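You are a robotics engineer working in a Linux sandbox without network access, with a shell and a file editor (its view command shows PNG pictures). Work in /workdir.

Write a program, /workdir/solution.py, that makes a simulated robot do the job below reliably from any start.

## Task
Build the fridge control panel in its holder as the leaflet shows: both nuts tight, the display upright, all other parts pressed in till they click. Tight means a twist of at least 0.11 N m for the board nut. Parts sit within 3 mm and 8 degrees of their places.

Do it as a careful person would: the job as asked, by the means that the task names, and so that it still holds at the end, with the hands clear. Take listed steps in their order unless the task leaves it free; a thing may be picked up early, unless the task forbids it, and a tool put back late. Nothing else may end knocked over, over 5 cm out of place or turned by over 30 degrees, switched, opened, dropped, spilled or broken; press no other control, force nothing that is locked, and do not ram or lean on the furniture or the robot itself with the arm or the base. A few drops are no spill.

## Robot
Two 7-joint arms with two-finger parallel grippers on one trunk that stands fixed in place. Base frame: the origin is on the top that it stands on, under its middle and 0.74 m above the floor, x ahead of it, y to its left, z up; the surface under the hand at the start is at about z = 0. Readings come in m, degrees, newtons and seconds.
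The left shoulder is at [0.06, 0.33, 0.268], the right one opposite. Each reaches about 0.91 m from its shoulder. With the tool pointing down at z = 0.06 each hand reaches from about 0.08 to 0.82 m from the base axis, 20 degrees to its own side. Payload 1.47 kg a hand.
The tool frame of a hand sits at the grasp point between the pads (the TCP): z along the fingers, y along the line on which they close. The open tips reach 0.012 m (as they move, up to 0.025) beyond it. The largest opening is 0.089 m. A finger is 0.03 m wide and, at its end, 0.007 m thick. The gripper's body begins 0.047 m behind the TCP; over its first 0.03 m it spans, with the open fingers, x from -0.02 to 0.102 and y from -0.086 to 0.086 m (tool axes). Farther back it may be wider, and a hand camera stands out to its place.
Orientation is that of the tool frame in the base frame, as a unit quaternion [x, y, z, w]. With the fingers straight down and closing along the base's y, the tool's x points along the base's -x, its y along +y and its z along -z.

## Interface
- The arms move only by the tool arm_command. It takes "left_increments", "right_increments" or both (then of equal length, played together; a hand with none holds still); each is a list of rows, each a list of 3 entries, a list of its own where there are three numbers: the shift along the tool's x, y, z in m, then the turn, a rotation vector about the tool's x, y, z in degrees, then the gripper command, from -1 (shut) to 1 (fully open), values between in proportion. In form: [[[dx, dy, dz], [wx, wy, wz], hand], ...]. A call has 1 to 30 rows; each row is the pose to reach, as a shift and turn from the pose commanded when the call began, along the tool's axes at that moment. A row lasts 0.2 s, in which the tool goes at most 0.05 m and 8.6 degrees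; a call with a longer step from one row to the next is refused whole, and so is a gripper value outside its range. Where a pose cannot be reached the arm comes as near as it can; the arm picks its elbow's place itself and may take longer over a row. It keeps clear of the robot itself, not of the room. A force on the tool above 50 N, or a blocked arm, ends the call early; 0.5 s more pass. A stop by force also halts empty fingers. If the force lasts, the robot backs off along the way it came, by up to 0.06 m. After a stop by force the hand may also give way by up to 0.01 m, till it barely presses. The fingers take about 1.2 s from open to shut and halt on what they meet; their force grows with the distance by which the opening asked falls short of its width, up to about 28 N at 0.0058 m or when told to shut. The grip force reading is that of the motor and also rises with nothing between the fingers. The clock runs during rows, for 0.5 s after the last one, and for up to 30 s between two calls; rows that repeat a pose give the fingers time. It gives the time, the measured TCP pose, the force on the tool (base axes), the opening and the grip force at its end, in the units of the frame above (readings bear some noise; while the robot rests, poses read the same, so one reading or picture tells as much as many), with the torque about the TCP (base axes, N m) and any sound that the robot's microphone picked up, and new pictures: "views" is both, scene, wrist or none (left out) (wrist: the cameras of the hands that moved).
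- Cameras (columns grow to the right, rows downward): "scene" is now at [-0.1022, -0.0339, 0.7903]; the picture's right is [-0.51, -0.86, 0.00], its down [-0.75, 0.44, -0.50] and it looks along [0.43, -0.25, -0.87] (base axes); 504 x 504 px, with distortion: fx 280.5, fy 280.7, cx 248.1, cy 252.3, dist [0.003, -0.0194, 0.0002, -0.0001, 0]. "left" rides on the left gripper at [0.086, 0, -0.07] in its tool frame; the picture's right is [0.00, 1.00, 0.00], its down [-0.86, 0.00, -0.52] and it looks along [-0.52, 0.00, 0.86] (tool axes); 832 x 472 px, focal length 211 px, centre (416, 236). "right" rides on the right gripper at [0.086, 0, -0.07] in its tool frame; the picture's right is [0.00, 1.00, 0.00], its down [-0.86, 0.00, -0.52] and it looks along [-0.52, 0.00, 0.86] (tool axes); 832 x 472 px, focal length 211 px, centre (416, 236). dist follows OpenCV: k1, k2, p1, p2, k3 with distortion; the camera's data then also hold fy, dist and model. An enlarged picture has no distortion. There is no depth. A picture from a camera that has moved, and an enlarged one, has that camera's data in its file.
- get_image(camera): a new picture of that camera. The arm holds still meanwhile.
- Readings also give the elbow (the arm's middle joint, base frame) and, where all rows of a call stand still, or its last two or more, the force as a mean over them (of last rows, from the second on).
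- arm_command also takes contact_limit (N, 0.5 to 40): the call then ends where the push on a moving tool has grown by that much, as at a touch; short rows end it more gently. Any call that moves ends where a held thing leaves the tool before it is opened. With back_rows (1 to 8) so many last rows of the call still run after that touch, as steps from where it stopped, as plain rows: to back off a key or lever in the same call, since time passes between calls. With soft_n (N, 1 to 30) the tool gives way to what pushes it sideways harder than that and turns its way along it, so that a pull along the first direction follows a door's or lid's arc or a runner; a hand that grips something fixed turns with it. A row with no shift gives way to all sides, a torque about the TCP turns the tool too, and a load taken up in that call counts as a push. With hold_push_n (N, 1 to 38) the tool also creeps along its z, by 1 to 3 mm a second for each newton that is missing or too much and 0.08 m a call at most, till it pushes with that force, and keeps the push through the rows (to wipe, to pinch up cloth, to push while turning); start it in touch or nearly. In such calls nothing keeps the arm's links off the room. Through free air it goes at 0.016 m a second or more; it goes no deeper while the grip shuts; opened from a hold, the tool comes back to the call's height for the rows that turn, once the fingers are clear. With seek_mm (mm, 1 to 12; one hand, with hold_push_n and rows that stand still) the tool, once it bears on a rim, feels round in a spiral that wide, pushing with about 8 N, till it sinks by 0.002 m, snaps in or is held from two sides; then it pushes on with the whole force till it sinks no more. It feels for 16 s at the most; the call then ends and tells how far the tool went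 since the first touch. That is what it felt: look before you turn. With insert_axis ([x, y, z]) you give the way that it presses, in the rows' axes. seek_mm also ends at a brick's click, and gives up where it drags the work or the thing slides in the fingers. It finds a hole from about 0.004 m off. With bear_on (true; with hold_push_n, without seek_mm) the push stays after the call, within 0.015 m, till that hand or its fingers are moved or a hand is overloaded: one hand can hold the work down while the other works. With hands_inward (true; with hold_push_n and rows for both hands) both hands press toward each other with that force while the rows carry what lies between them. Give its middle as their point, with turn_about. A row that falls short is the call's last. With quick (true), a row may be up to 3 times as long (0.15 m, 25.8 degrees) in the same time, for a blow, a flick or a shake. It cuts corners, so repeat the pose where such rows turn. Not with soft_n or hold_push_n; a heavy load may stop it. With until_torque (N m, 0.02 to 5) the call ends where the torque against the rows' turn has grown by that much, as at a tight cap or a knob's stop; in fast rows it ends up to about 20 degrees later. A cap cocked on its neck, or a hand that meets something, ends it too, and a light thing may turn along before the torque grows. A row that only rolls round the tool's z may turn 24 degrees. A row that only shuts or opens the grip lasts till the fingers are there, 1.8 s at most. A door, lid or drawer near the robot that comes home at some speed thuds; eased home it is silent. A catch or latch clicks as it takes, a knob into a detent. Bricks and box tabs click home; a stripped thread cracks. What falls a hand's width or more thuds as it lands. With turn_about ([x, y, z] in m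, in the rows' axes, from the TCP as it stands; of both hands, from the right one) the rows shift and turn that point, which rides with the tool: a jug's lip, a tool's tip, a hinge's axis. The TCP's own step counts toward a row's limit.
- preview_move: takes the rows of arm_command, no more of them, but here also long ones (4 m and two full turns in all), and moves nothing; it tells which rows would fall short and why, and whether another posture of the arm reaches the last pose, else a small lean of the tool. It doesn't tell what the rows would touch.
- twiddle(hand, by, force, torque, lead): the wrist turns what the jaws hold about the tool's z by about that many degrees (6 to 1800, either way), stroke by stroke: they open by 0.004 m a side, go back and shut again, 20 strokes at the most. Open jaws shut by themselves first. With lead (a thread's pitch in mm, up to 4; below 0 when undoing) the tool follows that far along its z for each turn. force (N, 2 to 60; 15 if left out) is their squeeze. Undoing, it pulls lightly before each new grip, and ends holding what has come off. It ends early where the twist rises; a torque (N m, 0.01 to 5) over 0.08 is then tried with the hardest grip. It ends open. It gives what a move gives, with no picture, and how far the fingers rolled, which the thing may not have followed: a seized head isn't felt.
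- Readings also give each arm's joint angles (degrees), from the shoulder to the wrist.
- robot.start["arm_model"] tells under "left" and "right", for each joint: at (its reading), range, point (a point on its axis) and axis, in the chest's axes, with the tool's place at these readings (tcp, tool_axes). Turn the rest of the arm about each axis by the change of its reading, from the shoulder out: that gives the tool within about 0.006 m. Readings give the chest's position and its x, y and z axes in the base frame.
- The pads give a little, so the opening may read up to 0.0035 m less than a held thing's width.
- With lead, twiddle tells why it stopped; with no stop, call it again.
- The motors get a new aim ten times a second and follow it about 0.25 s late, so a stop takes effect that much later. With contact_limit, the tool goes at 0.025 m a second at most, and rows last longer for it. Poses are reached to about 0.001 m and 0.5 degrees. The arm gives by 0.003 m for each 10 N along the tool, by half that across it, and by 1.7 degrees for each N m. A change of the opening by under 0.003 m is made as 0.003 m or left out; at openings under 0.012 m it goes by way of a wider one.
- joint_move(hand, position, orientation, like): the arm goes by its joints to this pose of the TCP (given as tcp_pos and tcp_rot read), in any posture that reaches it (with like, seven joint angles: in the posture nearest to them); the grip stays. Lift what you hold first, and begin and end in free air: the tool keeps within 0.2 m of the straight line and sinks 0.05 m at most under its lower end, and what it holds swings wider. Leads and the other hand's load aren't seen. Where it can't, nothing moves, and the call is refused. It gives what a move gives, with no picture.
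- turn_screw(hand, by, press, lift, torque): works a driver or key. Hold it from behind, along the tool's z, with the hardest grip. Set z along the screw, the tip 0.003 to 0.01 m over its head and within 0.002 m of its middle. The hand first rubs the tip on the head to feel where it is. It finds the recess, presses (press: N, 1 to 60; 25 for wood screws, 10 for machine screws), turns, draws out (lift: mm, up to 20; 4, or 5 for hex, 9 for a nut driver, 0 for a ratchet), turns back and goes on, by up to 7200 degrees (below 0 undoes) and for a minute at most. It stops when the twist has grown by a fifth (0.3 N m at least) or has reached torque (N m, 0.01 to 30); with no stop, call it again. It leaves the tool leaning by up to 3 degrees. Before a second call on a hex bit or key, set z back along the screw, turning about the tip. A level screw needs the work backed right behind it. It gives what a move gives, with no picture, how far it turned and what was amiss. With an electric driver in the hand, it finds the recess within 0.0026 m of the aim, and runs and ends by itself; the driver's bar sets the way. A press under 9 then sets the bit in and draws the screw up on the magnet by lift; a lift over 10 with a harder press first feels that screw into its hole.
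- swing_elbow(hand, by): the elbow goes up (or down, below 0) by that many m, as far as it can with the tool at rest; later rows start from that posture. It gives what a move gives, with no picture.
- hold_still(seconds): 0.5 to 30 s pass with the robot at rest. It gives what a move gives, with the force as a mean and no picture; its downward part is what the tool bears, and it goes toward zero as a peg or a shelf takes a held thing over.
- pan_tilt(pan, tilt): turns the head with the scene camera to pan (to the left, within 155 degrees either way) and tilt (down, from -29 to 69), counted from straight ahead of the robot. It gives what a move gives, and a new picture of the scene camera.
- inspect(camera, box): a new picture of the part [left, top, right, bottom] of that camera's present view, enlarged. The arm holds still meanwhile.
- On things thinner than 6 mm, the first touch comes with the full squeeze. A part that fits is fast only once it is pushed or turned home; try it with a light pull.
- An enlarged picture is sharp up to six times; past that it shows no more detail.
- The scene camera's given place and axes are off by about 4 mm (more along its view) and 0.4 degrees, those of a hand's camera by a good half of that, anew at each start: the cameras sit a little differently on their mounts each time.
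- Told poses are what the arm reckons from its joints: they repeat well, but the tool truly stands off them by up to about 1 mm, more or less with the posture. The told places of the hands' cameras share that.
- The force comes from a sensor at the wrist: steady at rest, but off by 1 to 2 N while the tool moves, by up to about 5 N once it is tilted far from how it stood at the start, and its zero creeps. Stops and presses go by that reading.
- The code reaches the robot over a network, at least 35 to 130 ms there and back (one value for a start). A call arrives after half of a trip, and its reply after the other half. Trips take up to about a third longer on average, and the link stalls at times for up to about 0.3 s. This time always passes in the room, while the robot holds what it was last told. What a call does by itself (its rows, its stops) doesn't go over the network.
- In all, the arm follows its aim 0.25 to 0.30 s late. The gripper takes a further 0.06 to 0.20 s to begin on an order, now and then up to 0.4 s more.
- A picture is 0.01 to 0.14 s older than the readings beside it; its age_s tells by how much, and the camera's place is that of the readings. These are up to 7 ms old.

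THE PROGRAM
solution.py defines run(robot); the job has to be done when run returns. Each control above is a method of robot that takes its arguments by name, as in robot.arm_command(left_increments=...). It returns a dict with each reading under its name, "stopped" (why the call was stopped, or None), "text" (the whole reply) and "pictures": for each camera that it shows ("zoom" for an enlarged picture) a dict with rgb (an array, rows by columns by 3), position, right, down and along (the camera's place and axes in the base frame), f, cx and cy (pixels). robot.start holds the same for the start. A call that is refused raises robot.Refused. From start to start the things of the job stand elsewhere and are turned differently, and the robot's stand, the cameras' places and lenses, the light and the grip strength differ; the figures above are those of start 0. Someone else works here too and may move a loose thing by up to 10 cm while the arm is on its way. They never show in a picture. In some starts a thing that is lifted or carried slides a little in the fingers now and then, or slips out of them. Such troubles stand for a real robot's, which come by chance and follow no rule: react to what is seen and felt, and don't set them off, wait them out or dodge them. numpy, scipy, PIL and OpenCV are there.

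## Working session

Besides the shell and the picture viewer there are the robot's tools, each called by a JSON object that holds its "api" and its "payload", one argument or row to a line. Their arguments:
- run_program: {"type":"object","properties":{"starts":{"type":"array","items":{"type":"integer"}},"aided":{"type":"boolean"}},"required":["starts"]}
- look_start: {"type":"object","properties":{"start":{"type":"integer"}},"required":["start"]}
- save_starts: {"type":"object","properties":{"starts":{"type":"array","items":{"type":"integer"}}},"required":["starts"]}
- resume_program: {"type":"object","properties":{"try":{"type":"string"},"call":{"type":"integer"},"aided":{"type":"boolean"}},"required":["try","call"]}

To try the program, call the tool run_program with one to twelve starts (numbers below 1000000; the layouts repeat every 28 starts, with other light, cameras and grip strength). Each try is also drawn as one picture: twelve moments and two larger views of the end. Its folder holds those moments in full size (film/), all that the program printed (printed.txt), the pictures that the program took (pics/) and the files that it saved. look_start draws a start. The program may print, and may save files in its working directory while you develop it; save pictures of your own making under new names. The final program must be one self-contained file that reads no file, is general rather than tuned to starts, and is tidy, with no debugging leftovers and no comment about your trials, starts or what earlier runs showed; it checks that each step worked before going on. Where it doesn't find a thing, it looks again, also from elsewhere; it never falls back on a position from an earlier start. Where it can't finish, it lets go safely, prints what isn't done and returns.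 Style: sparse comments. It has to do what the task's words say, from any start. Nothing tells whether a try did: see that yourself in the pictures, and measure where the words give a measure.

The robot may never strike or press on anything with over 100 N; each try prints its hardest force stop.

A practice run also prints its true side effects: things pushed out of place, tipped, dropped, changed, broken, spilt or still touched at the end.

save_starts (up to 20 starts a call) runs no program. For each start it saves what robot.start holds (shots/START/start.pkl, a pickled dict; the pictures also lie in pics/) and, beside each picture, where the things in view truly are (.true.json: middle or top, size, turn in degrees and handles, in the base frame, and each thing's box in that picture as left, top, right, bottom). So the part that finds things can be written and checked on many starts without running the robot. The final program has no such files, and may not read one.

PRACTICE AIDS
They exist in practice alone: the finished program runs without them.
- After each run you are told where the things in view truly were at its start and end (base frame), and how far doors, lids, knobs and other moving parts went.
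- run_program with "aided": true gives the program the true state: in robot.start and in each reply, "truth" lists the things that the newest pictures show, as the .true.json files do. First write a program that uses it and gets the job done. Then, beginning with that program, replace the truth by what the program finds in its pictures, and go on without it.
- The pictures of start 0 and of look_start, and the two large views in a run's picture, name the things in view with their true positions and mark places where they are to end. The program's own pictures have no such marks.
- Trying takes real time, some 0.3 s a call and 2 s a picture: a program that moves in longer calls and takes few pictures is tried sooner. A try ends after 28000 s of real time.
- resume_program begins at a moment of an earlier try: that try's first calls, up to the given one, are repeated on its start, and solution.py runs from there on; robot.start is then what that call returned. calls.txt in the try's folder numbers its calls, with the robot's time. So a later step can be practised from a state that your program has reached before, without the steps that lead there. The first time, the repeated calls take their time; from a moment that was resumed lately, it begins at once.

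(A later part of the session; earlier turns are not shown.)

```bash
cd /workdir && ls dev src && wc -l src/* && cat dev/build.sh
```

```text
dev:
armtest.py
build.sh
common.py
d1.py
d2.py
d3.py
dims.py
dr.py
e1.py
e10.py
e11.py
e2.py
e22.py
e23.py
e24.py
e3.py
e30.py
e31.py
e4.py
e5.py
e6.py
e7.py
e8.py
e9.py
ed.py
f1.py
f2.py
f3.py
f4.py
f5.py
f6.py
f7.py
lay.py
lib0.py
lib1.py
lib2.py
logs.py
logwrap.py
m1.py
m2.py
m3.py
m4.py
m5.py
m6.py
m7.py
m8.py
model.pkl
model_const.py
mounts.pkl
p1.py
p2.py
pall.sh
rect.py
rp.py
sc.py
sc2.py
sc3.py
sheet.py
show.py
smoke.py
spy.py
sv.py
t1.py
t2.py
tr.sh
truth.py
w1.py

src:
00_head.py
10_fit.py
12_shapes.py
14_kinds.py
15_find.py
20_kinematics.py
25_space.py
30_arm.py
35_pilot.py
40_bench.py
50_handling.py
60_job.py
    94 src/00_head.py
   323 src/10_fit.py
   111 src/12_shapes.py
   127 src/14_kinds.py
   163 src/15_find.py
    94 src/20_kinematics.py
   188 src/25_space.py
   150 src/30_arm.py
   104 src/35_pilot.py
   205 src/40_bench.py
   272 src/50_handling.py
   286 src/60_job.py
  2117 total
#!/bin/bash
# build.sh [extra dev files...] : solution.py = src + extras
cd /workdir; cat src/*.py "$@" > solution.py; python -m py_compile solution.py
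```

```bash
cd /workdir && cat src/00_head.py src/14_kinds.py src/15_find.py
```

```text
"""Builds the fridge control panel: board, nuts, fuse, buzzer, relay, display, cover, key caps."""
import contextlib
import copy
import itertools
from dataclasses import dataclass, replace

import cv2
import numpy as np
from scipy.optimize import minimize
from scipy.sparse.csgraph import dijkstra
from scipy.spatial.transform import Rotation

MM = 0.001
EX, EY, EZ = np.eye(3)


class Trouble(Exception):
    """A step did not work; it may be tried again."""


class Refusal(Trouble):
    """The robot did not take a call."""


class NoWay(Trouble):
    """An arm cannot get to a place."""


class Misfit(Trouble):
    """A part does not go home."""


class Stuck(Trouble):
    """A part cannot be lifted, for it is fast in the panel."""


class GiveUp(Exception):
    """The job cannot be finished."""


# ---------------------------------------------------------------- geometry

def turn(vector):
    return Rotation.from_rotvec(vector).as_matrix()


def turn_vector(matrix):
    return Rotation.from_matrix(matrix).as_rotvec()


def unit(vector):
    return vector / np.linalg.norm(vector, axis=-1, keepdims=True)


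def wrap(angle, period=2 * np.pi):
    return (angle + period / 2) % period - period / 2


class Pose:
    def __init__(self, p=(0, 0, 0), R=None):
        self.p = np.array(p, float)
        self.R = np.eye(3) if R is None else np.array(R, float)

    @staticmethod
    def flat(x, y, z, yaw):
        return Pose((x, y, z), turn(EZ * yaw))

    def __matmul__(self, other):
        return Pose(self.p + self.R @ other.p, self.R @ other.R)

    def __call__(self, points):
        return np.asarray(points) @ self.R.T + self.p

    def inv(self):
        return Pose(-self.R.T @ self.p, self.R.T)

    def shifted(self, by):
        return Pose(self.p + by, self.R)

    def nudged(self, step):
        return Pose(self.p + step[:3], turn(step[3:6]) @ self.R)

    def step_to(self, other):
        return np.r_[other.p - self.p, turn_vector(other.R @ self.R.T)]

    @property
    def yaw(self):
        return np.arctan2(self.R[1, 0], self.R[0, 0])

    @property
    def tilt(self):
        return np.arccos(np.clip(self.R[2, 2], -1, 1))




def hue_of(rgb):
    """Hue in degrees from red toward yellow, and saturation."""
    red, green, blue = np.moveaxis(rgb / (rgb.sum(-1, keepdims=True) + 15), -1, 0)
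    across, along = (red + green) / 2 - blue, 0.866 * (red - green)
    return np.degrees(np.arctan2(across, along)), np.hypot(across, along)


def coloured(hue, width, strong, too_strong=9.0):
    def likeness(rgb, _cell):
        found, saturation = hue_of(rgb)
        match = np.exp(-(wrap(found - hue, 360) / width) ** 2 - (saturation / too_strong) ** 4)
        return match * np.clip(1.4 * saturation / strong - 0.4, 0, 1)
    return likeness


def black(rgb, cell):
    light = rgb.mean(2) + 5
    around = cv2.morphologyEx(light, cv2.MORPH_CLOSE, np.ones((int(0.02 / cell) * 2 + 1,) * 2))
    return np.clip(np.log(around / light) / 0.7 - 0.15, 0, 1) * np.clip(2 - hue_of(rgb)[1] / 0.09, 0, 1)


def cream(rgb, _cell):
    hue, saturation = hue_of(rgb)
    return np.clip(saturation * np.sin(np.radians(hue)) / 0.035, -1, 1.3) * np.exp(-(saturation / 0.08) ** 4)


def digits(rgb, cell):
    dark = black(rgb, cell)
    return np.minimum(dark + 2 * cv2.blur(dark, (9, 9)) * coloured(140, 30, 0.08)(rgb, cell), 1)


def white(rgb, _cell):
    light = rgb.mean(2) + 5
    around = cv2.morphologyEx(light, cv2.MORPH_OPEN, np.ones((7, 7)))
    return np.clip(np.log(light / around) / 0.3, 0, 1) * np.clip(2 - hue_of(rgb)[1] / 0.04, 0, 1)


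@dataclass(frozen=True)
class Grip:
    """The width between the pads, their place along a thing and the height of their tips, in mm.

    heading: 0 across the thing, 90 from end to end. spare: by how much the fingers open wider.
    levels: the hand stays upright, and a thing that lies aslant turns level between the pads.
    """
    width: float
    along: float
    tip: float
    heading: float = 0
    spare: float = 13
    levels: bool = False


@dataclass(eq=False)
class Kind:
    """A sort of thing; all lengths are in mm.

    turns: in how many ways it looks the same, 0 if round. rim: the wall of a hollow thing.
    propped: it may lie on something, aslant. boxes: their place along it and size, if one box is too coarse.
    tipping: the grip by which a thing that has fallen over is given a quarter turn.
    """
    name: str
    shape: Shape
    size: tuple
    likeness: object
    turns: int = 0
    grips: list = ()
    rim: float = 0.0
    propped: bool = False
    boxes: tuple = ()
    tipping: Grip = None

    @property
    def long(self):
        return self.size[0] > 100

    @property
    def height(self):
        return self.size[2] * MM

    def corners(self, more=0.0):
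        length, width = np.array(self.size[:2]) * MM / 2 + more
        return np.array(list(itertools.product((-length, length), (-width, width), (0, self.height))))

    def screen(self, more):
        return Shape().solid(rectangle(0, 0, self.size[0] + 2 * more, self.size[1] + 2 * more), -1, self.size[2] + more / 2)


def quarter_turns(kind, count):
    """How a thing stands on the bench after quarter turns, each of which takes its +x side down."""
    R = turn(EY * count * np.pi / 2)
    return Pose(EZ * (np.abs(R[2]) @ kind.size) * MM / 2, R) @ Pose(-EZ * kind.height / 2)


def fallen(kind, count):
    """A small thing that has gone over its long edge: by two quarter turns it is upside down, by three on its side."""
    across = Pose(R=turn(EZ * np.pi / 2))
    frame = quarter_turns(replace(kind, size=np.abs(across.R) @ kind.size), count) @ across
    length, width, height = np.abs(frame.R) @ kind.size
    turns, tipping = (kind.turns and max(kind.turns, 2), (0, height - 5.5)) if count == 2 else (1, (5.5 - length / 2, height / 2))
    return Kind(kind.name, Shape(kind.shape.spacing).add(kind.shape, frame).done(), (length, width, height), kind.likeness,
                turns, [Grip(width, 0, height / 2 - 3.5), Grip(length, 0, height / 2 - 3.5, 90)], tipping=Grip(width, *tipping))


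HOLDER = Kind('holder', holder_shape(), (342, 78, 20), coloured(50, 20, 0.07, 0.2), 1, rim=8,
              boxes=((0, 342, 78, 20), (0, 310, 47, 26), (0, 380, 22, 5), (-138, 6, 6, 39), (138, 6, 6, 39)))
BOARD = Kind('board', board_shape(), (300, 42, 2), coloured(177, 22, 0.1), 1,
             [Grip(30.1, 4, 3), Grip(26.1, -62, 3), Grip(11.5, 78, 3), Grip(5, 52, 12, levels=True), Grip(5, 104, 12, levels=True)],
             propped=True, boxes=((0, 300, 42, 2), (78, 64, 12, 26), (-98, 41, 14, 14), (-18, 114, 30, 7)))
COVER = Kind('cover', cover_shape(), (320, 56, 34), cream, 1, [Grip(56, along, 21) for along in (0, -70, 70)])
FUSE_REST = Kind('fuse rest', fuse_rest_shape(), (50, 30, 14), coloured(50, 20, 0.07, 0.18), 2, boxes=((0, 50, 30, 3), (0, 32, 22, 14)))
FUSE = Kind('fuse', fuse_shape(), (32, 6.2, 6), white, 2, [Grip(6.2, 0, -0.5), Grip(32, 0, -0.5, 90)])
DISPLAY = Kind('display', display_shape(), (48, 24, 18), digits, 1, [Grip(24, 0, 8), Grip(48, 0, 8, 90)])
RELAY = Kind('relay', relay_shape(), (20, 20, 18), coloured(-104, 9, 0.2), 4, [Grip(20, 0, 8)])
BUZZER = Kind('buzzer', round_shape(16, 17, -BRIGHT), (16, 16, 17), black, 0, [Grip(16, 0, 8)])
NUT = Kind('nut', nut_shape(), (20, 20, 11), coloured(71, 9, 0.2), 0, [Grip(20, 0, 3)])
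CAPS = [Kind(f'{name} cap', round_shape(15, 16, colour), (15, 15, 16), likeness, 0, [Grip(15, 0, 8.5)])
        for name, colour, likeness in (('orange', ORANGE, coloured(52, 11, 0.25)), ('blue', BLUE, coloured(-117, 9, 0.2)),
                                       ('green', GREEN, coloured(150, 18, 0.16)))]
FORMS = {kind.name: (kind, fallen(kind, 3), fallen(kind, 2)) for kind in (DISPLAY, RELAY, BUZZER, NUT, *CAPS)}
PROPPED_COVER = replace(COVER, propped=True)
PLATE, LEAFLET = plate_shape(), leaflet_shape()
STUD = Shape(1.0).prism(circle(0, 0, 5.1, 24), 0, 10.3, -GREEN, foot=False, bevel=0.2).done()
STEM = Shape(1.0).patch(circle(0, 0, 5, 24), 0, BRIGHT).done()
NUT_PAIR = Shape(1.0).add(NUT.shape, Pose((STUDS[0] * MM, 0, 28.5 * MM))).add(NUT.shape, Pose((STUDS[1] * MM, 0, 28.5 * MM))).done()
HALF_TURN = Pose(R=turn(EZ * np.pi))


# ---------------------------------------------------------------- finding things on the bench

def ground(xs, ys, z):
    return np.stack([*np.meshgrid(xs, ys, indexing='ij'), np.full((len(xs), len(ys)), z)], -1)


def bench_tint(view, wall):
    points = ground(np.arange(0.1, 0.5, 0.005), np.arange(wall + 0.03, wall + 0.65, 0.005), 0)
    return grey_tint(view.sample(view.project(points))[view.shows(points)])


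def find_wall(view):
    """The y of the foot of the wall on the right: a long straight step from light to dark."""
    ys = np.arange(-0.3, -0.95, -0.002)
    points = ground(np.arange(0, 0.56, 0.01), ys, 0)
    light, seen = np.log(view.sample(view.project(points)).mean(2) + 8), view.shows(points)
    seen = seen[:, :-5] & seen[:, 5:]
    votes = (np.clip((light[:, :-5] - light[:, 5:]) / 0.2, 0, 1) * seen).sum(0)
    long = np.flatnonzero(votes > np.maximum(0.8 * seen.sum(0), 24))
    return ys[long[0]] - 0.012 if len(long) else None


def find_leaflet(views, holder):
    """The foot of the leaflet, which stands behind the holder."""
    search = [(0.021, 0.003), (0.045, 0.003), (0.14, 0.02)]
    fits = [fit_pose(views, LEAFLET, Pose.flat(holder.p[0] + x, holder.p[1] + y, 0, -np.pi / 2), spread=(0.05, 0.1, 0.2),
                     search=search, reach=(3 * MM, 2 * MM))
            for x in (0.18, 0.22, 0.26) for y in (-0.085, 0, 0.085)]
    pose, fit = max(fits, key=lambda found: found[1].score)
    return pose if fit.score > 0.3 else None


def plan(views, xs, ys, z, measure, frame=Pose()):
    """A measure of the colours on a level plane of a frame, as a mean over the views that see each spot."""
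    points = frame(ground(xs, ys, z))
    total, weights = np.zeros((2, len(xs), len(ys)), np.float32)
    for view in views:
        weight = cv2.resize(view.shows(points[::3, ::3]).astype(np.float32), (len(ys), len(xs)))
        weight /= ((points - view.camera.p) ** 2).sum(-1) ** 2
        total += weight * measure(view.sample(view.project(points)), xs[1] - xs[0])
        weights += weight
    return total / (weights + 1e-6)


def stencil(kind, yaw, cell):
    """Positive on a thing's footprint, negative round it."""
    half = np.array(kind.size[:2]) / 2
    span = int((np.hypot(*half) + 14) * MM / cell)
    local = ground(*[np.arange(-span, span + 1) * cell / MM] * 2, 0) @ turn(EZ * yaw)
    beyond = (np.abs(local[..., :2]) - half).max(-1) if kind.turns else np.linalg.norm(local, axis=-1) - half[0]
    core = (beyond < 0) & (beyond > -(kind.rim or 99))
    ring = ((beyond > 5) & (beyond < 12)) | ((kind.rim > 0) & (beyond < -kind.rim - 6))
    return (core / core.sum() - ring / ring.sum()).astype(np.float32)


def candidates(views, kind, low, high, level):
    """Poses at which the views show a patch of the thing's colour and size, with their strength."""
    cell = (3 if kind.long else 2) * MM
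    xs, ys = np.arange(low[0], high[0], cell), np.arange(low[1], high[1], cell)
    fused = plan(views, xs, ys, level + 0.012 * kind.propped + kind.height * (0.8 if kind.long else 0.5), kind.likeness)
    yaws = np.radians(np.arange(0, 180 / max(kind.turns / 2, 1), 2 if kind.long else 15) if kind.turns else [0])
    scores = np.array([cv2.filter2D(fused, -1, stencil(kind, yaw, cell), borderType=cv2.BORDER_CONSTANT) for yaw in yaws])
    best = scores.max(0)
    for _ in range(5):
        i, j = np.unravel_index(best.argmax(), best.shape)
        if best[i, j] < 0.12:
            return
        yield Pose.flat(xs[i], ys[j], level, yaws[scores[:, i, j].argmax()]), best[i, j]
        best[np.hypot(*np.meshgrid(xs - xs[i], ys - ys[j], indexing='ij')) < 0.3 * sum(kind.size[:2]) * MM + 0.008] = 0


def propped(views, kind, pose):
    """Lifts and pitches a long thing till its colour matches in all views."""
    weights = stencil(kind, 0, 3 * MM)
    xs, used = (np.arange(len(weights)) - len(weights) // 2) * 3 * MM, weights.any(0)

    def posed(x):
        return pose @ Pose(x[:3] * 0.012, turn(EZ * x[3] * 0.07) @ turn(EY * x[4] * 0.07))

    def mismatch(x):
        return -(plan(views, xs, xs[used], kind.height, kind.likeness, posed(x)) * weights[:, used]).sum()

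    simplex = np.vstack([np.zeros(5), np.eye(5)]) + [0, 0, 1, 0, 0]
    return posed(minimize(mismatch, simplex[0], method='Nelder-Mead', options={'initial_simplex': simplex, 'xatol': 0.03}).x)


def refine(views, kind, pose, slack):
    """Fits a thing that lies within slack of a pose."""
    if not kind.long:
        search = [(slack, 0.7 * MM)] * 2 + [(min(40 * slack, 0.2) * bool(kind.turns), 0.04)]
        return fit_pose(views, kind.shape, pose, spread=(2 * slack, 2 * slack, 0.2 if kind.turns else 1e-6), search=search)
    free, spread = (FREE, (0.02, 0.02, 0.01, 0.15, 0.05, 0.05)) if kind.propped else (FLAT, (0.02, 0.02, 0.05))
    spans = {0: (2 * slack, MM), 1: (slack, MM), 5: (5 * slack, 0.006)}
    return fit_pose(views, kind.shape, pose, free, spread, [spans.get(axis, (0, 1)) for axis in free], Pose.flat(*pose.p, pose.yaw),
                    reach=np.array([2, 1.2, 0.7, 0.5]) * MM)


def lies(kind, pose):
    """The ways in which a thing may lie on a patch."""
    yaws = {1: (0, np.pi), 4: (0, 0.4, 0.8, 1.2)}.get(kind.turns, [0])
    if kind.tipping and kind.turns:
        yaws = np.radians(np.arange(0, 360 / kind.turns, 30))
    rolls = (0, 0.35, -0.35) if kind.propped else [0]
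    return [pose @ Pose(R=turn(EZ * yaw) @ turn(EX * roll)) for yaw in yaws for roll in rolls]


def best_fit(views, guesses, slack):
    """The kind, pose and fit of the best of the guesses, each of which is a kind and a pose; a near tie goes to the first."""
    fits = [(kind, *refine(views, kind, pose, slack)) for kind, pose in guesses]
    merits = np.array([fit.score + 0.3 * fit.share(MARK) for *_, fit in fits])
    merits += [0.04 * (kind is fits[0][0]) + 0.04 * (abs(wrap(pose.yaw - fits[0][1].yaw)) < 0.3) for kind, pose, _ in fits]
    return fits[merits.argmax()]


def find(views, forms, low, high, level=0.0):
    """The form and the pose of the best match for a thing in an area, and how good it is."""
    found, worth = None, 0.0
    for patch, strength in candidates(views, forms[0], low, high, level):
        if strength * 0.9 > worth:
            if forms[0].propped:
                patch = propped(views, forms[0], patch)
            kind, pose, fit = best_fit(views, [(form, pose) for form in forms for pose in lies(form, patch)], 5 * MM)
            if fit.score > 0.4 and strength * fit.score > worth:
                found, worth = (kind, pose), strength * fit.score
    return found, worth


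def find_near(views, forms, near, radius, bears):
    """The form and the pose of a small thing that two close views show near a pose, at whatever height."""
    patches = [(patch, strength) for level in np.arange(0, 0.06, 0.006)
               for patch, strength in candidates(views, forms[0], near.p - radius, near.p + radius, level) if bears(patch.p)]
    found, worth = None, 0.2
    for patch, strength in [(near, 0.3)] + sorted(patches, key=lambda each: -each[1])[:24]:
        if strength * 0.9 > worth:
            kind, pose, _ = best_fit(views, [(form, pose) for form in forms for pose in lies(form, patch)], 5 * MM)
            pose, fit = fit_pose(views, kind.shape, pose, LEVEL, (0.003, 0.003, 0.003, 0.05 if kind.turns else 1e-6))
            if fit.score > 0.55 and strength * fit.score > worth:
                found, worth = (kind, pose.shifted(-EZ * pose.p[2] * (pose.p[2] < 2.5 * MM))), strength * fit.score
    return found


class Clutter:
    """How far each spot of the bench is from anything that does not look like bare bench."""
    CELL = 3 * MM

    def __init__(self, views, low, high):
        def odd(rgb, _cell):
            light = np.log(rgb.mean(2) + 10)
            return np.clip(np.maximum(hue_of(rgb)[1] / 0.04, np.abs(light - cv2.blur(light, (7, 7))) / 0.07) - 1, 0, 1)

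        self.low = np.array(low)
        share = plan(views, np.arange(low[0], high[0], self.CELL), np.arange(low[1], high[1], self.CELL), 0.004, odd)
        taken = cv2.morphologyEx((share > 0.45).astype(np.uint8), cv2.MORPH_OPEN, np.ones((2, 2)))
        self.gaps = cv2.distanceTransform(1 - taken, cv2.DIST_L2, 5) * self.CELL

    def gap(self, points):
        cells = np.clip(np.rint((points[..., :2] - self.low) / self.CELL).astype(int), 0, np.subtract(self.gaps.shape, 1))
        return self.gaps[cells[..., 0], cells[..., 1]]

    def hides(self, _eye, points):
        return self.gap(points) == 0
```

```bash
cd /workdir && cat src/30_arm.py src/35_pilot.py src/40_bench.py
```

```text
# ---------------------------------------------------------------- driving an arm

FULL_OPENING = 0.0887
MOUNT_SPREAD = np.array([3, 3, 6, 5, 5, 5]) * MM


def straight(start, end, step=0.04, angle=0.12):
    """Evenly spaced poses after start, up to end."""
    change = start.step_to(end)
    count = int(max(np.linalg.norm(change[:3]) / step, np.linalg.norm(change[3:]) / angle)) + 1
    return [start.nudged(change * k / count) for k in range(1, count + 1)]


class Link:
    """The robot and its newest readings."""

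    def __init__(self, robot):
        self.robot, self.readings, self.sounds = robot, dict(robot.start), []

    def call(self, name, **arguments):
        try:
            reply = getattr(self.robot, name)(**arguments)
        except self.robot.Refused as refusal:
            raise Refusal(f'{name} was refused: {refusal}') from None
        self.readings.update(reply)
        if reply.get('heard'):
            self.sounds.append(str(reply['heard']))
        return reply


class Arm:
    def __init__(self, link, side):
        self.link, self.side = link, side
        self.chain = Chain(link.robot.start, side)
        self.grip = self.opening
        self.first = link.robot.start['pictures'][side]
        self.eye = self.tool.inv() @ camera_pose(self.first)
        self.mount, self.tint = np.zeros(6), np.ones(3)

    def reading(self, name):
        return np.array(self.link.readings[f'{self.side}_{name}'])

    @property
    def tool(self):
        return Pose(self.reading('tcp_pos'), Rotation.from_quat(self.reading('tcp_rot')).as_matrix())

    @property
    def joints(self):
        return np.radians(self.reading('joint angles'))

    @property
    def load(self):
        return -self.reading('contact_force')[2]

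    @property
    def opening(self):
        return float(self.reading('opening'))

    def view(self, picture):
        tool = camera_pose(picture) @ self.eye.inv()
        screens = [(hand_screen(self.opening), tool), (Balls(self.chain.balls(self.joints[None])[0]), Pose())]
        return View(picture, self.mount, self.tint, tool, screens)

    def enlarge(self, low, high):
        """A new picture that holds a box of the whole view."""
        size = np.array(self.first['rgb'].shape[1::-1])
        low, high = np.clip([low, high], 0, size)
        half = size / 2 * max(((high - low) / size).max(), 1 / 6)
        middle = np.clip((low + high) / 2, half, size - half)
        box = np.rint(np.r_[middle - half, middle + half]).astype(int).tolist()
        return self.view(self.link.call('inspect', camera=self.side, box=box)['pictures']['zoom'])

    def look(self, points):
        pixels = View(self.first).project(points, self.tool @ self.eye @ Pose().nudged(self.mount))
        return self.enlarge(pixels.min(0), pixels.max(0))

    def calibrate(self):
        """Finds how the camera sits on its mount from the sight of the fingers; tells whether it did."""
        sights = []
        for opening in (0.02, 0.05, FULL_OPENING):
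            self.set_grip(opening)
            view = self.look(self.tool([(x, y, z) for x, z in ((-0.016, 0.03), (0.016, -0.015)) for y in (-0.06, 0.06)]))
            view.screens = []
            sights.append((view, finger_shape(self.opening), lambda x, view: (view.tool, view.mounted(x))))
        search = [(5 * MM, MM), (5 * MM, MM), (12 * MM, 2 * MM)] + [(0, 1)] * 3
        fit = fit_edges(sights, np.zeros(6), MOUNT_SPREAD, search, np.array([1.2, 0.8, 0.5, 0.4, 0.3]) * MM)
        if fit.score > 0.4:
            self.mount = fit.x
        return fit.score > 0.4

    def balls(self):
        hand = hand_balls(self.opening)
        return np.vstack([self.chain.balls(self.joints[None])[0], np.c_[self.tool(hand[:, :3]), hand[:, 3]]])

    def command(self, rows, **options):
        """rows: a shift, a turn in degrees and an opening, in the tool's axes."""
        rows = [[np.array(shift, float).tolist(), np.array(degrees, float).tolist(),
                 float(np.clip(2 * opening / FULL_OPENING - 1, -1, 1))] for shift, degrees, opening in rows]
        return self.link.call('arm_command', **{f'{self.side}_increments': rows}, **options)

    def play(self, poses, **options):
        """Runs through tool poses, which count from the measured pose."""
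        steps = [self.tool.inv() @ pose for pose in poses]
        return self.command([(step.p, np.degrees(turn_vector(step.R)), self.grip) for step in steps], **options)

    def move(self, pose, step=0.02, **options):
        distance = np.linalg.norm(pose.p - self.tool.p)
        return self.play(straight(self.tool, pose, max(step, distance / 29)), **options)

    def settle(self, pose):
        """Goes to a pose as closely as the motors' steps allow."""
        for _ in range(4):
            if self.move(pose, contact_limit=12)['stopped']:
                raise Trouble(f'the {self.side} hand has met something')
            miss = np.abs(self.tool.step_to(pose))
            if miss[:2].max() < 0.6 * MM and miss[2] < MM and miss[3:].max() < 0.0055:
                return
        if miss[:3].max() > 2 * MM:
            raise Trouble(f'the {self.side} hand does not get to its place')

    def shift(self, by, step=0.02, **options):
        return self.move(self.tool.shifted(by), step, **options)

    def sink(self, depth, step=0.002, limit=4, back=EZ):
        """Goes down by depth or till it touches twice at one height; returns how far it stopped short."""
        goal, before = self.tool.p[2] - depth, np.inf
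        for _ in range(5):
            stopped = self.shift(back * (goal - self.tool.p[2]), step, contact_limit=limit)['stopped']
            if not stopped or before - self.tool.p[2] < MM or self.tool.p[2] - goal < MM:
                break
            before = self.tool.p[2]
        return self.tool.p[2] - goal

    def rest(self, rows=2, **options):
        return self.play([self.tool] * rows, **options)

        self.grip = opening
        self.rest(3)

    def swing(self, posture):
        """Goes to a posture by the joints."""
        position, rotation = (v[0] for v in self.chain.tcp(posture[None]))
        reply = self.link.call('joint_move', hand=self.side, position=position.tolist(),
                               orientation=Rotation.from_matrix(rotation).as_quat().tolist(),
                               like=np.degrees(posture).tolist())
        if reply['stopped']:
            raise Trouble(f'the {self.side} arm was stopped on its way')


@dataclass(eq=False)
class Thing:
    """pose is None while its place is not known; grip is the one in use.

    fitted: it is part of the panel. strayed: it has been lost from sight, so it may have tumbled.
    """
    kind: Kind
    pose: Pose = None
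    grip: Grip = None
    fitted: bool = False
    strayed: bool = False

    @property
    def width(self):
        return self.grip.width * MM

    @property
    def opening(self):
        return self.width + self.grip.spare * MM

    @property
    def pinched(self):
        """Its pose once the pads have shut on it: they take away a slight roll, and any in a grip that levels."""
        if not self.kind.propped or self.pose.tilt > 0.14 and not self.grip.levels:
            return self.pose
        pivot = EZ * (self.grip.tip + 7) * MM * self.grip.levels
        return self.pose @ Pose(pivot, turn(EX * -np.arcsin(self.pose.R[2, 1]))) @ Pose(-pivot)

    @property
    def forms(self):
        """The ways in which it may stand; only the display shows whether it is upside down."""
        if self.strayed and self.kind is COVER:
            return [PROPPED_COVER]
        if not self.strayed or self.kind.name not in FORMS:
            return [self.kind]
        upright, lying, inverted = FORMS[self.kind.name]
        return [upright, lying, inverted] if upright is DISPLAY else [inverted if self.kind is inverted else upright, lying]

    def blocks(self):
        boxes = self.kind.boxes or [(0, *self.kind.size)]
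        return [Block(self.pose @ Pose((x * MM, 0, size[2] * MM / 2)), np.array(size) * MM / 2) for x, *size in boxes]


class Pilot:
    """Moves the arms clear of the room, the things on the bench and each other."""

    def __init__(self, robot):
        self.link = Link(robot)
        self.left, self.right = Arm(self.link, 'left'), Arm(self.link, 'right')
        self.random = np.random.default_rng(1)
        self.room, self.things = [], []

    def known(self, skip=()):
        return [thing for thing in self.things if thing.pose and thing not in skip]

    def other(self, arm):
        return self.left if arm is self.right else self.right

    def space(self, arm, skip=(), opening=None, load=None, air=0.0):
        """The arm's free space; with air, it is for travel and keeps above what may lie about unseen."""
        blocks = [block for thing in self.known(skip) for block in thing.blocks()]
        blocks += [Block.between((0.13, -2, 0), (2, 2, 0.022))] * bool(air)
        return Space(arm.chain, self.room, blocks, self.other(arm).balls(), arm.opening if opening is None else opening, load, air)

    def drive(self, arm, space, postures, check):
        """Goes through postures; tells whether the way stayed free."""
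        for posture in postures:
            begin = arm.joints
            count = int(space.distance(begin, posture) / 0.6) + 1
            for k in range(1, count + 1):
                aim = begin + (posture - begin) * k / count
                if not space.passable(arm.joints, aim, min(0, *space.clearance(np.array([arm.joints, aim]))) - 3 * MM):
                    return False
                try:
                    arm.swing(aim)
                except Refusal:
                    space.barred.append(((arm.joints + aim) / 2, 0.4 * space.distance(arm.joints, aim)))
                    return False
                check()
        return True

    def travel(self, arm, space, goals, check=lambda: None):
        """Goes to the first of the postures to which there is a way; returns its index."""
        tried = []
        for index, goal in enumerate(goals):
            if len(tried) < 5 and all(space.distance(goal, before) > 0.3 for before in tried):
                tried.append(goal)
                for _ in range(8):
                    route = space.route(arm.joints, goal, self.random)
                    if route is None:
                        break
                    if self.drive(arm, space, route, check):
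                        return index
        raise NoWay(f'there is no free way for the {arm.side} arm')

    def go(self, arm, poses):
        """Takes the empty hand to one of the tool poses."""
        space = self.space(arm, air=0.008)
        postures = space.postures(poses, arm.joints)[0]
        if not len(postures):
            raise Trouble(f'a place is out of reach of the {arm.side} arm')
        self.travel(arm, space, postures[np.argsort(space.strain(postures) + 0.5 * space.distance(postures, arm.joints))])


# ---------------------------------------------------------------- getting to know the bench

POLE = Block.between((-0.15, -0.04, 0), (0.01, 0.04, 0.9))
LOOKOUTS = [  # x, distance from the wall, z, heading, lean
    (0.28, 0.2, 0.28, 180, 0.35), (0.28, 0.5, 0.28, 180, 0.35), (0.41, 0.5, 0.28, 180, 0), (0.41, 0.2, 0.28, 180, 0),
    (0.42, 0.3, 0.22, 90, 0), (0.42, 0.42, 0.22, -90, 0), (0.27, 0.55, 0.22, 90, 0), (0.27, 0.2, 0.22, 0, 0),
    (0.27, 0.4, 0.22, -90, 0)]
FUSE_IN_REST = Pose((0, 0, 11.8 * MM))


class Bench(Pilot):
    """What stands where."""

    def __init__(self, robot):
        super().__init__(robot)
        self.holder, self.board, self.cover, self.fuse_rest, self.fuse, self.display, self.relay, self.buzzer = self.things = [
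            Thing(kind) for kind in (HOLDER, BOARD, COVER, FUSE_REST, FUSE, DISPLAY, RELAY, BUZZER)]
        self.nuts, self.caps = [Thing(NUT), Thing(NUT)], [Thing(kind) for kind in CAPS]
        self.things[-1:-1] = self.nuts + self.caps
        self.holder.fitted = True
        self.wall = self.leaflet = self.clutter = None
        self.last_seen = {}
        self.ghosts = []  # what was taken for a thing from afar and was none
        self.active = self.left

    @property
    def area(self):
        return (0.03, self.wall + 0.005), (0.64, self.wall + 0.75)

    def furnish(self):
        """Sets the room's blocks; what has not been seen yet counts as taken."""
        self.room = [Block.between((-1, -2, -1), (2, 2, -0.002)), Block.between((-2, -3, -1), (2, self.wall, 2)), POLE]
        if self.leaflet is None:
            self.room += [Block.between((0.56, -2, 0), (2, 2, 2)), Block.between((0.13, -2, 0), (2, 2, 0.16))]
            return
        beyond = self.area[1][1]
        self.room += [Block.between((-0.215, 0, -0.06), (0.215, 0.31, 0.002), self.leaflet @ LEAFLET_LEAN),
                      Block.between((self.leaflet.p[0] + 0.15, -2, 0), (2, 2, 2)),
                      Block.between((0.15, beyond + 0.02, 0), (2, 2, 0.16)),
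                      Block.between((self.leaflet.p[0] - 0.02, beyond - 0.02, 0), (2, 2, 0.3))]

    def prepare(self):
        self.wall = find_wall(self.right.view(self.right.first))
        if self.wall is None:
            self.wall = find_wall(self.right.enlarge((0, 0), (500, 280)))
        if self.wall is None:
            raise GiveUp('the edge of the bench is not in sight')
        self.furnish()
        for arm in (self.left, self.right):
            arm.tint = bench_tint(arm.view(arm.first), self.wall)
            if not arm.calibrate():
                self.go(arm, [Pose(arm.tool.p + (0, 0.03, 0.02), tool_down(np.pi, (0.4, 0)))])
                if not arm.calibrate():
                    raise GiveUp(f'the {arm.side} camera does not show its fingers')
        self.use(self.right)
        self.survey()

    def park(self, arm):
        ys = (0.33,) if arm is self.left else (self.wall + 0.13, self.wall + 0.18)
        self.go(arm, [Pose((x, y, 0.42), tool_down(np.pi)) for x in (0.33, 0.42) for y in ys])

    def use(self, arm):
        if arm is not self.active:
            self.park(self.active)
            self.active = arm

    def lookouts(self, near=None):
        """Pictures of the bench from above, those from near a pose first."""
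        self.use(self.right)
        poses = [Pose((x, self.wall + y, z), tool_down(np.radians(heading), (lean, 0))) for x, y, z, heading, lean in LOOKOUTS]
        if near is not None:
            poses[:4] = sorted(poses[:4], key=lambda pose: np.linalg.norm((pose.p - near.p)[:2]))
        for pose in poses:
            self.right.set_grip(FULL_OPENING)
            try:
                self.go(self.right, [pose, pose.shifted((0.03, 0, 0.03))])
            except Trouble:
                continue
            yield self.right.enlarge((156, 0), (676, 295)).behind([(Balls(np.vstack([POLE.balls(0.04), self.left.balls()])), Pose())])

    def screened(self, views, margin=4, skip=()):
        """The views without the arms' feet, the leaflet and the things that are known."""
        screens = [(thing.kind.screen(margin), thing.pose) for thing in self.known(skip)]
        screens += [(Shape().solid(circle(0, 0, 140, 12), -1, 20), Pose(arm.chain.shoulder * [1, 1, 0])) for arm in (self.left, self.right)]
        if self.leaflet:
            screens.append((Shape().solid(rectangle(0, 150, 430, 300), 0, 300), self.leaflet))
        return [view.behind(screens) for view in views]

    def detect(self, views, thing, least):
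        if thing is self.fuse and self.fuse_rest.pose:
            pose, fit = refine(views, FUSE, self.fuse_rest.pose @ FUSE_IN_REST, 2.5 * MM)
            if fit.score > 0.4:
                thing.pose = pose
                return
        views = self.screened(views, skip=self.things if thing.kind.long else ())
        for level in (0, 0.02) if thing.strayed and thing.kind.long else [0]:
            found, worth = find(views, thing.forms, *self.area, level)
            if worth > least:
                (thing.kind, thing.pose), least = found, worth

    def detect_on_top(self, views, thing, least):
        """Looks for a small thing on the long ones."""
        long = [other for other in self.known() if other.kind.long]
        views = self.screened(views, skip=long)
        for other in [other for other in long if not other.fitted] + [other for other in long if other.fitted][-1:]:
            corners = other.pose(other.kind.corners(0.03))
            level = other.pose.p[2] + other.kind.height + 6 * MM * (other is self.holder)
            found, worth = find(views, thing.forms, corners.min(0), corners.max(0), level)
            if worth > least:
                (thing.kind, thing.pose), least = found, worth

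    def survey(self):
        views = []
        for view in self.lookouts():
            views.append(view)
            if len(views) < 4:
                continue
            if not self.holder.pose:
                self.detect(views, self.holder, 0.25)
                if not self.holder.pose:
                    continue
            self.leaflet = self.leaflet or find_leaflet(views[2:], self.holder.pose)
            for thing in self.things:
                if not thing.pose:
                    self.detect(views, thing, 0.2 if thing.kind.long else 0.28)
            if self.leaflet and all(thing.pose for thing in self.things):
                break
        if not self.leaflet:
            raise GiveUp('the holder or the leaflet is not in sight')
        self.clutter = Clutter(self.screened(views, 8), *self.area)
        self.furnish()

    def bears(self, thing, foot):
        """Whether there is something at a place on which a thing could lie."""
        blocks = [block for other in self.known([thing]) for block in other.blocks()]
        return foot[2] < 0.015 or block_gaps(np.r_[foot, 0][None], blocks)[0] < 0.008

    def examine(self, thing, near, radius=0.04):
        """Looks round a pose from two places above it; tells whether the thing is there, and notes how it lies."""
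        self.use(self.right)
        arm, views = self.right, []
        spot = Pose.flat(*near.p[:2], min(near.p[2], 0.03), 0)
        poses = [Pose(spot.p + EZ * (height + 0.6 * radius), tool_down(yaw)) @ Pose(-EX * (ahead - 0.45 * radius))
                 for height, ahead in ((0.08, 0.085), (0.13, 0.1), (0.13, 0.04)) for yaw in np.arange(8) * np.pi / 4]
        for _ in range(2):
            with contextlib.suppress(Trouble):
                self.go(arm, poses)
            views.append(arm.look(spot(np.c_[circle(0, 0, 2 * radius + 0.03, 8), np.zeros(8)])).behind(self.ghosts))
            poses = [arm.tool @ Pose(aside) for aside in (0.05 * EY, -0.05 * EY, 0.05 * EX)]
        bases = [other for other in self.things if other.kind.long or other in (thing, self.fuse_rest)]
        found = find_near(self.screened(views, 1, bases), thing.forms, near, radius, lambda foot: self.bears(thing, foot))
        if found:
            thing.kind, thing.pose = found
            if thing.kind.tipping and abs(wrap(thing.pose.yaw - near.yaw)) > np.pi / 2:
                thing.pose = thing.pose @ HALF_TURN
        return bool(found)

    def search(self, thing):
        """Looks for a thing that is not where it was: close round the place where it was lost, then from higher up."""
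        near, long = self.last_seen.get(thing), thing.kind.long
        thing.strayed = True
        if near and not long and self.examine(thing, near, 0.09):
            return
        views, dismissed = [], list(self.ghosts)
        for view in self.lookouts(near):
            views.append(view)
            if thing is self.fuse:
                self.detect(views, self.fuse_rest, 0.35)
            least = 0.4 if len(views) < 4 else 0.2 if len(views) < 8 else 0.12
            for _ in range(2 * (len(views) > long)):
                fresh = [view.behind(dismissed + [(self.clutter, Pose())] * (len(views) < 7 and not long)) for view in views]
                self.detect(fresh, thing, least)
                if not thing.pose and not long and len(views) > 3:
                    self.detect_on_top(fresh, thing, least)
                if not thing.pose:
                    break
                guess, thing.pose = thing.pose, thing.pose if long else None
                if long or self.examine(thing, guess):
                    return
                dismissed.append((thing.kind.screen(4), guess))
        failure, self.ghosts = Trouble if self.ghosts else GiveUp, []
        raise failure(f'the {thing.kind.name} is nowhere to be seen')

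    def close_view(self, arm, points, skip):
        """A picture of points, without what other things hide."""
        near = [thing for thing in self.known(skip) if thing.kind.long or np.linalg.norm(thing.pose.p - points[0]) < 0.2]
        return arm.look(points).behind([(thing.kind.shape, thing.pose) for thing in near])

    def free_spots(self, thing, count):
        """Bare places of the bench near a thing, where the right hand works with ease."""
        low, high = self.area
        spots = ground(np.arange(0.12, 0.48, 0.01), np.arange(low[1] + 0.07, high[1] - 0.05, 0.01), 0).reshape(-1, 3)
        blocks = self.room[1:] + [block for other in self.known([thing]) for block in other.blocks()]
        gaps = np.minimum(self.clutter.gap(spots), block_gaps(np.c_[spots + EZ * MM, np.zeros(len(spots))], blocks))
        gaps -= thing.kind.size[0] * MM / 2
        radius, stretch = (np.linalg.norm((spots - arm.chain.shoulder)[:, :2], axis=1) for arm in (self.right, self.active))
        cost = np.linalg.norm(spots - thing.pose.p, axis=1) + 8 * np.maximum(0.035 - gaps, 0)
        cost += 5 * np.maximum(0.27 - radius, 0) + 5 * np.maximum(stretch - 0.6, 0)
        chosen = []
        for index in np.argsort(cost):
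            if len(chosen) < count and gaps[index] > 0.012 and all(np.linalg.norm(spots[index] - spot) > 0.05 for spot in chosen):
                chosen.append(spots[index])
        return chosen
```

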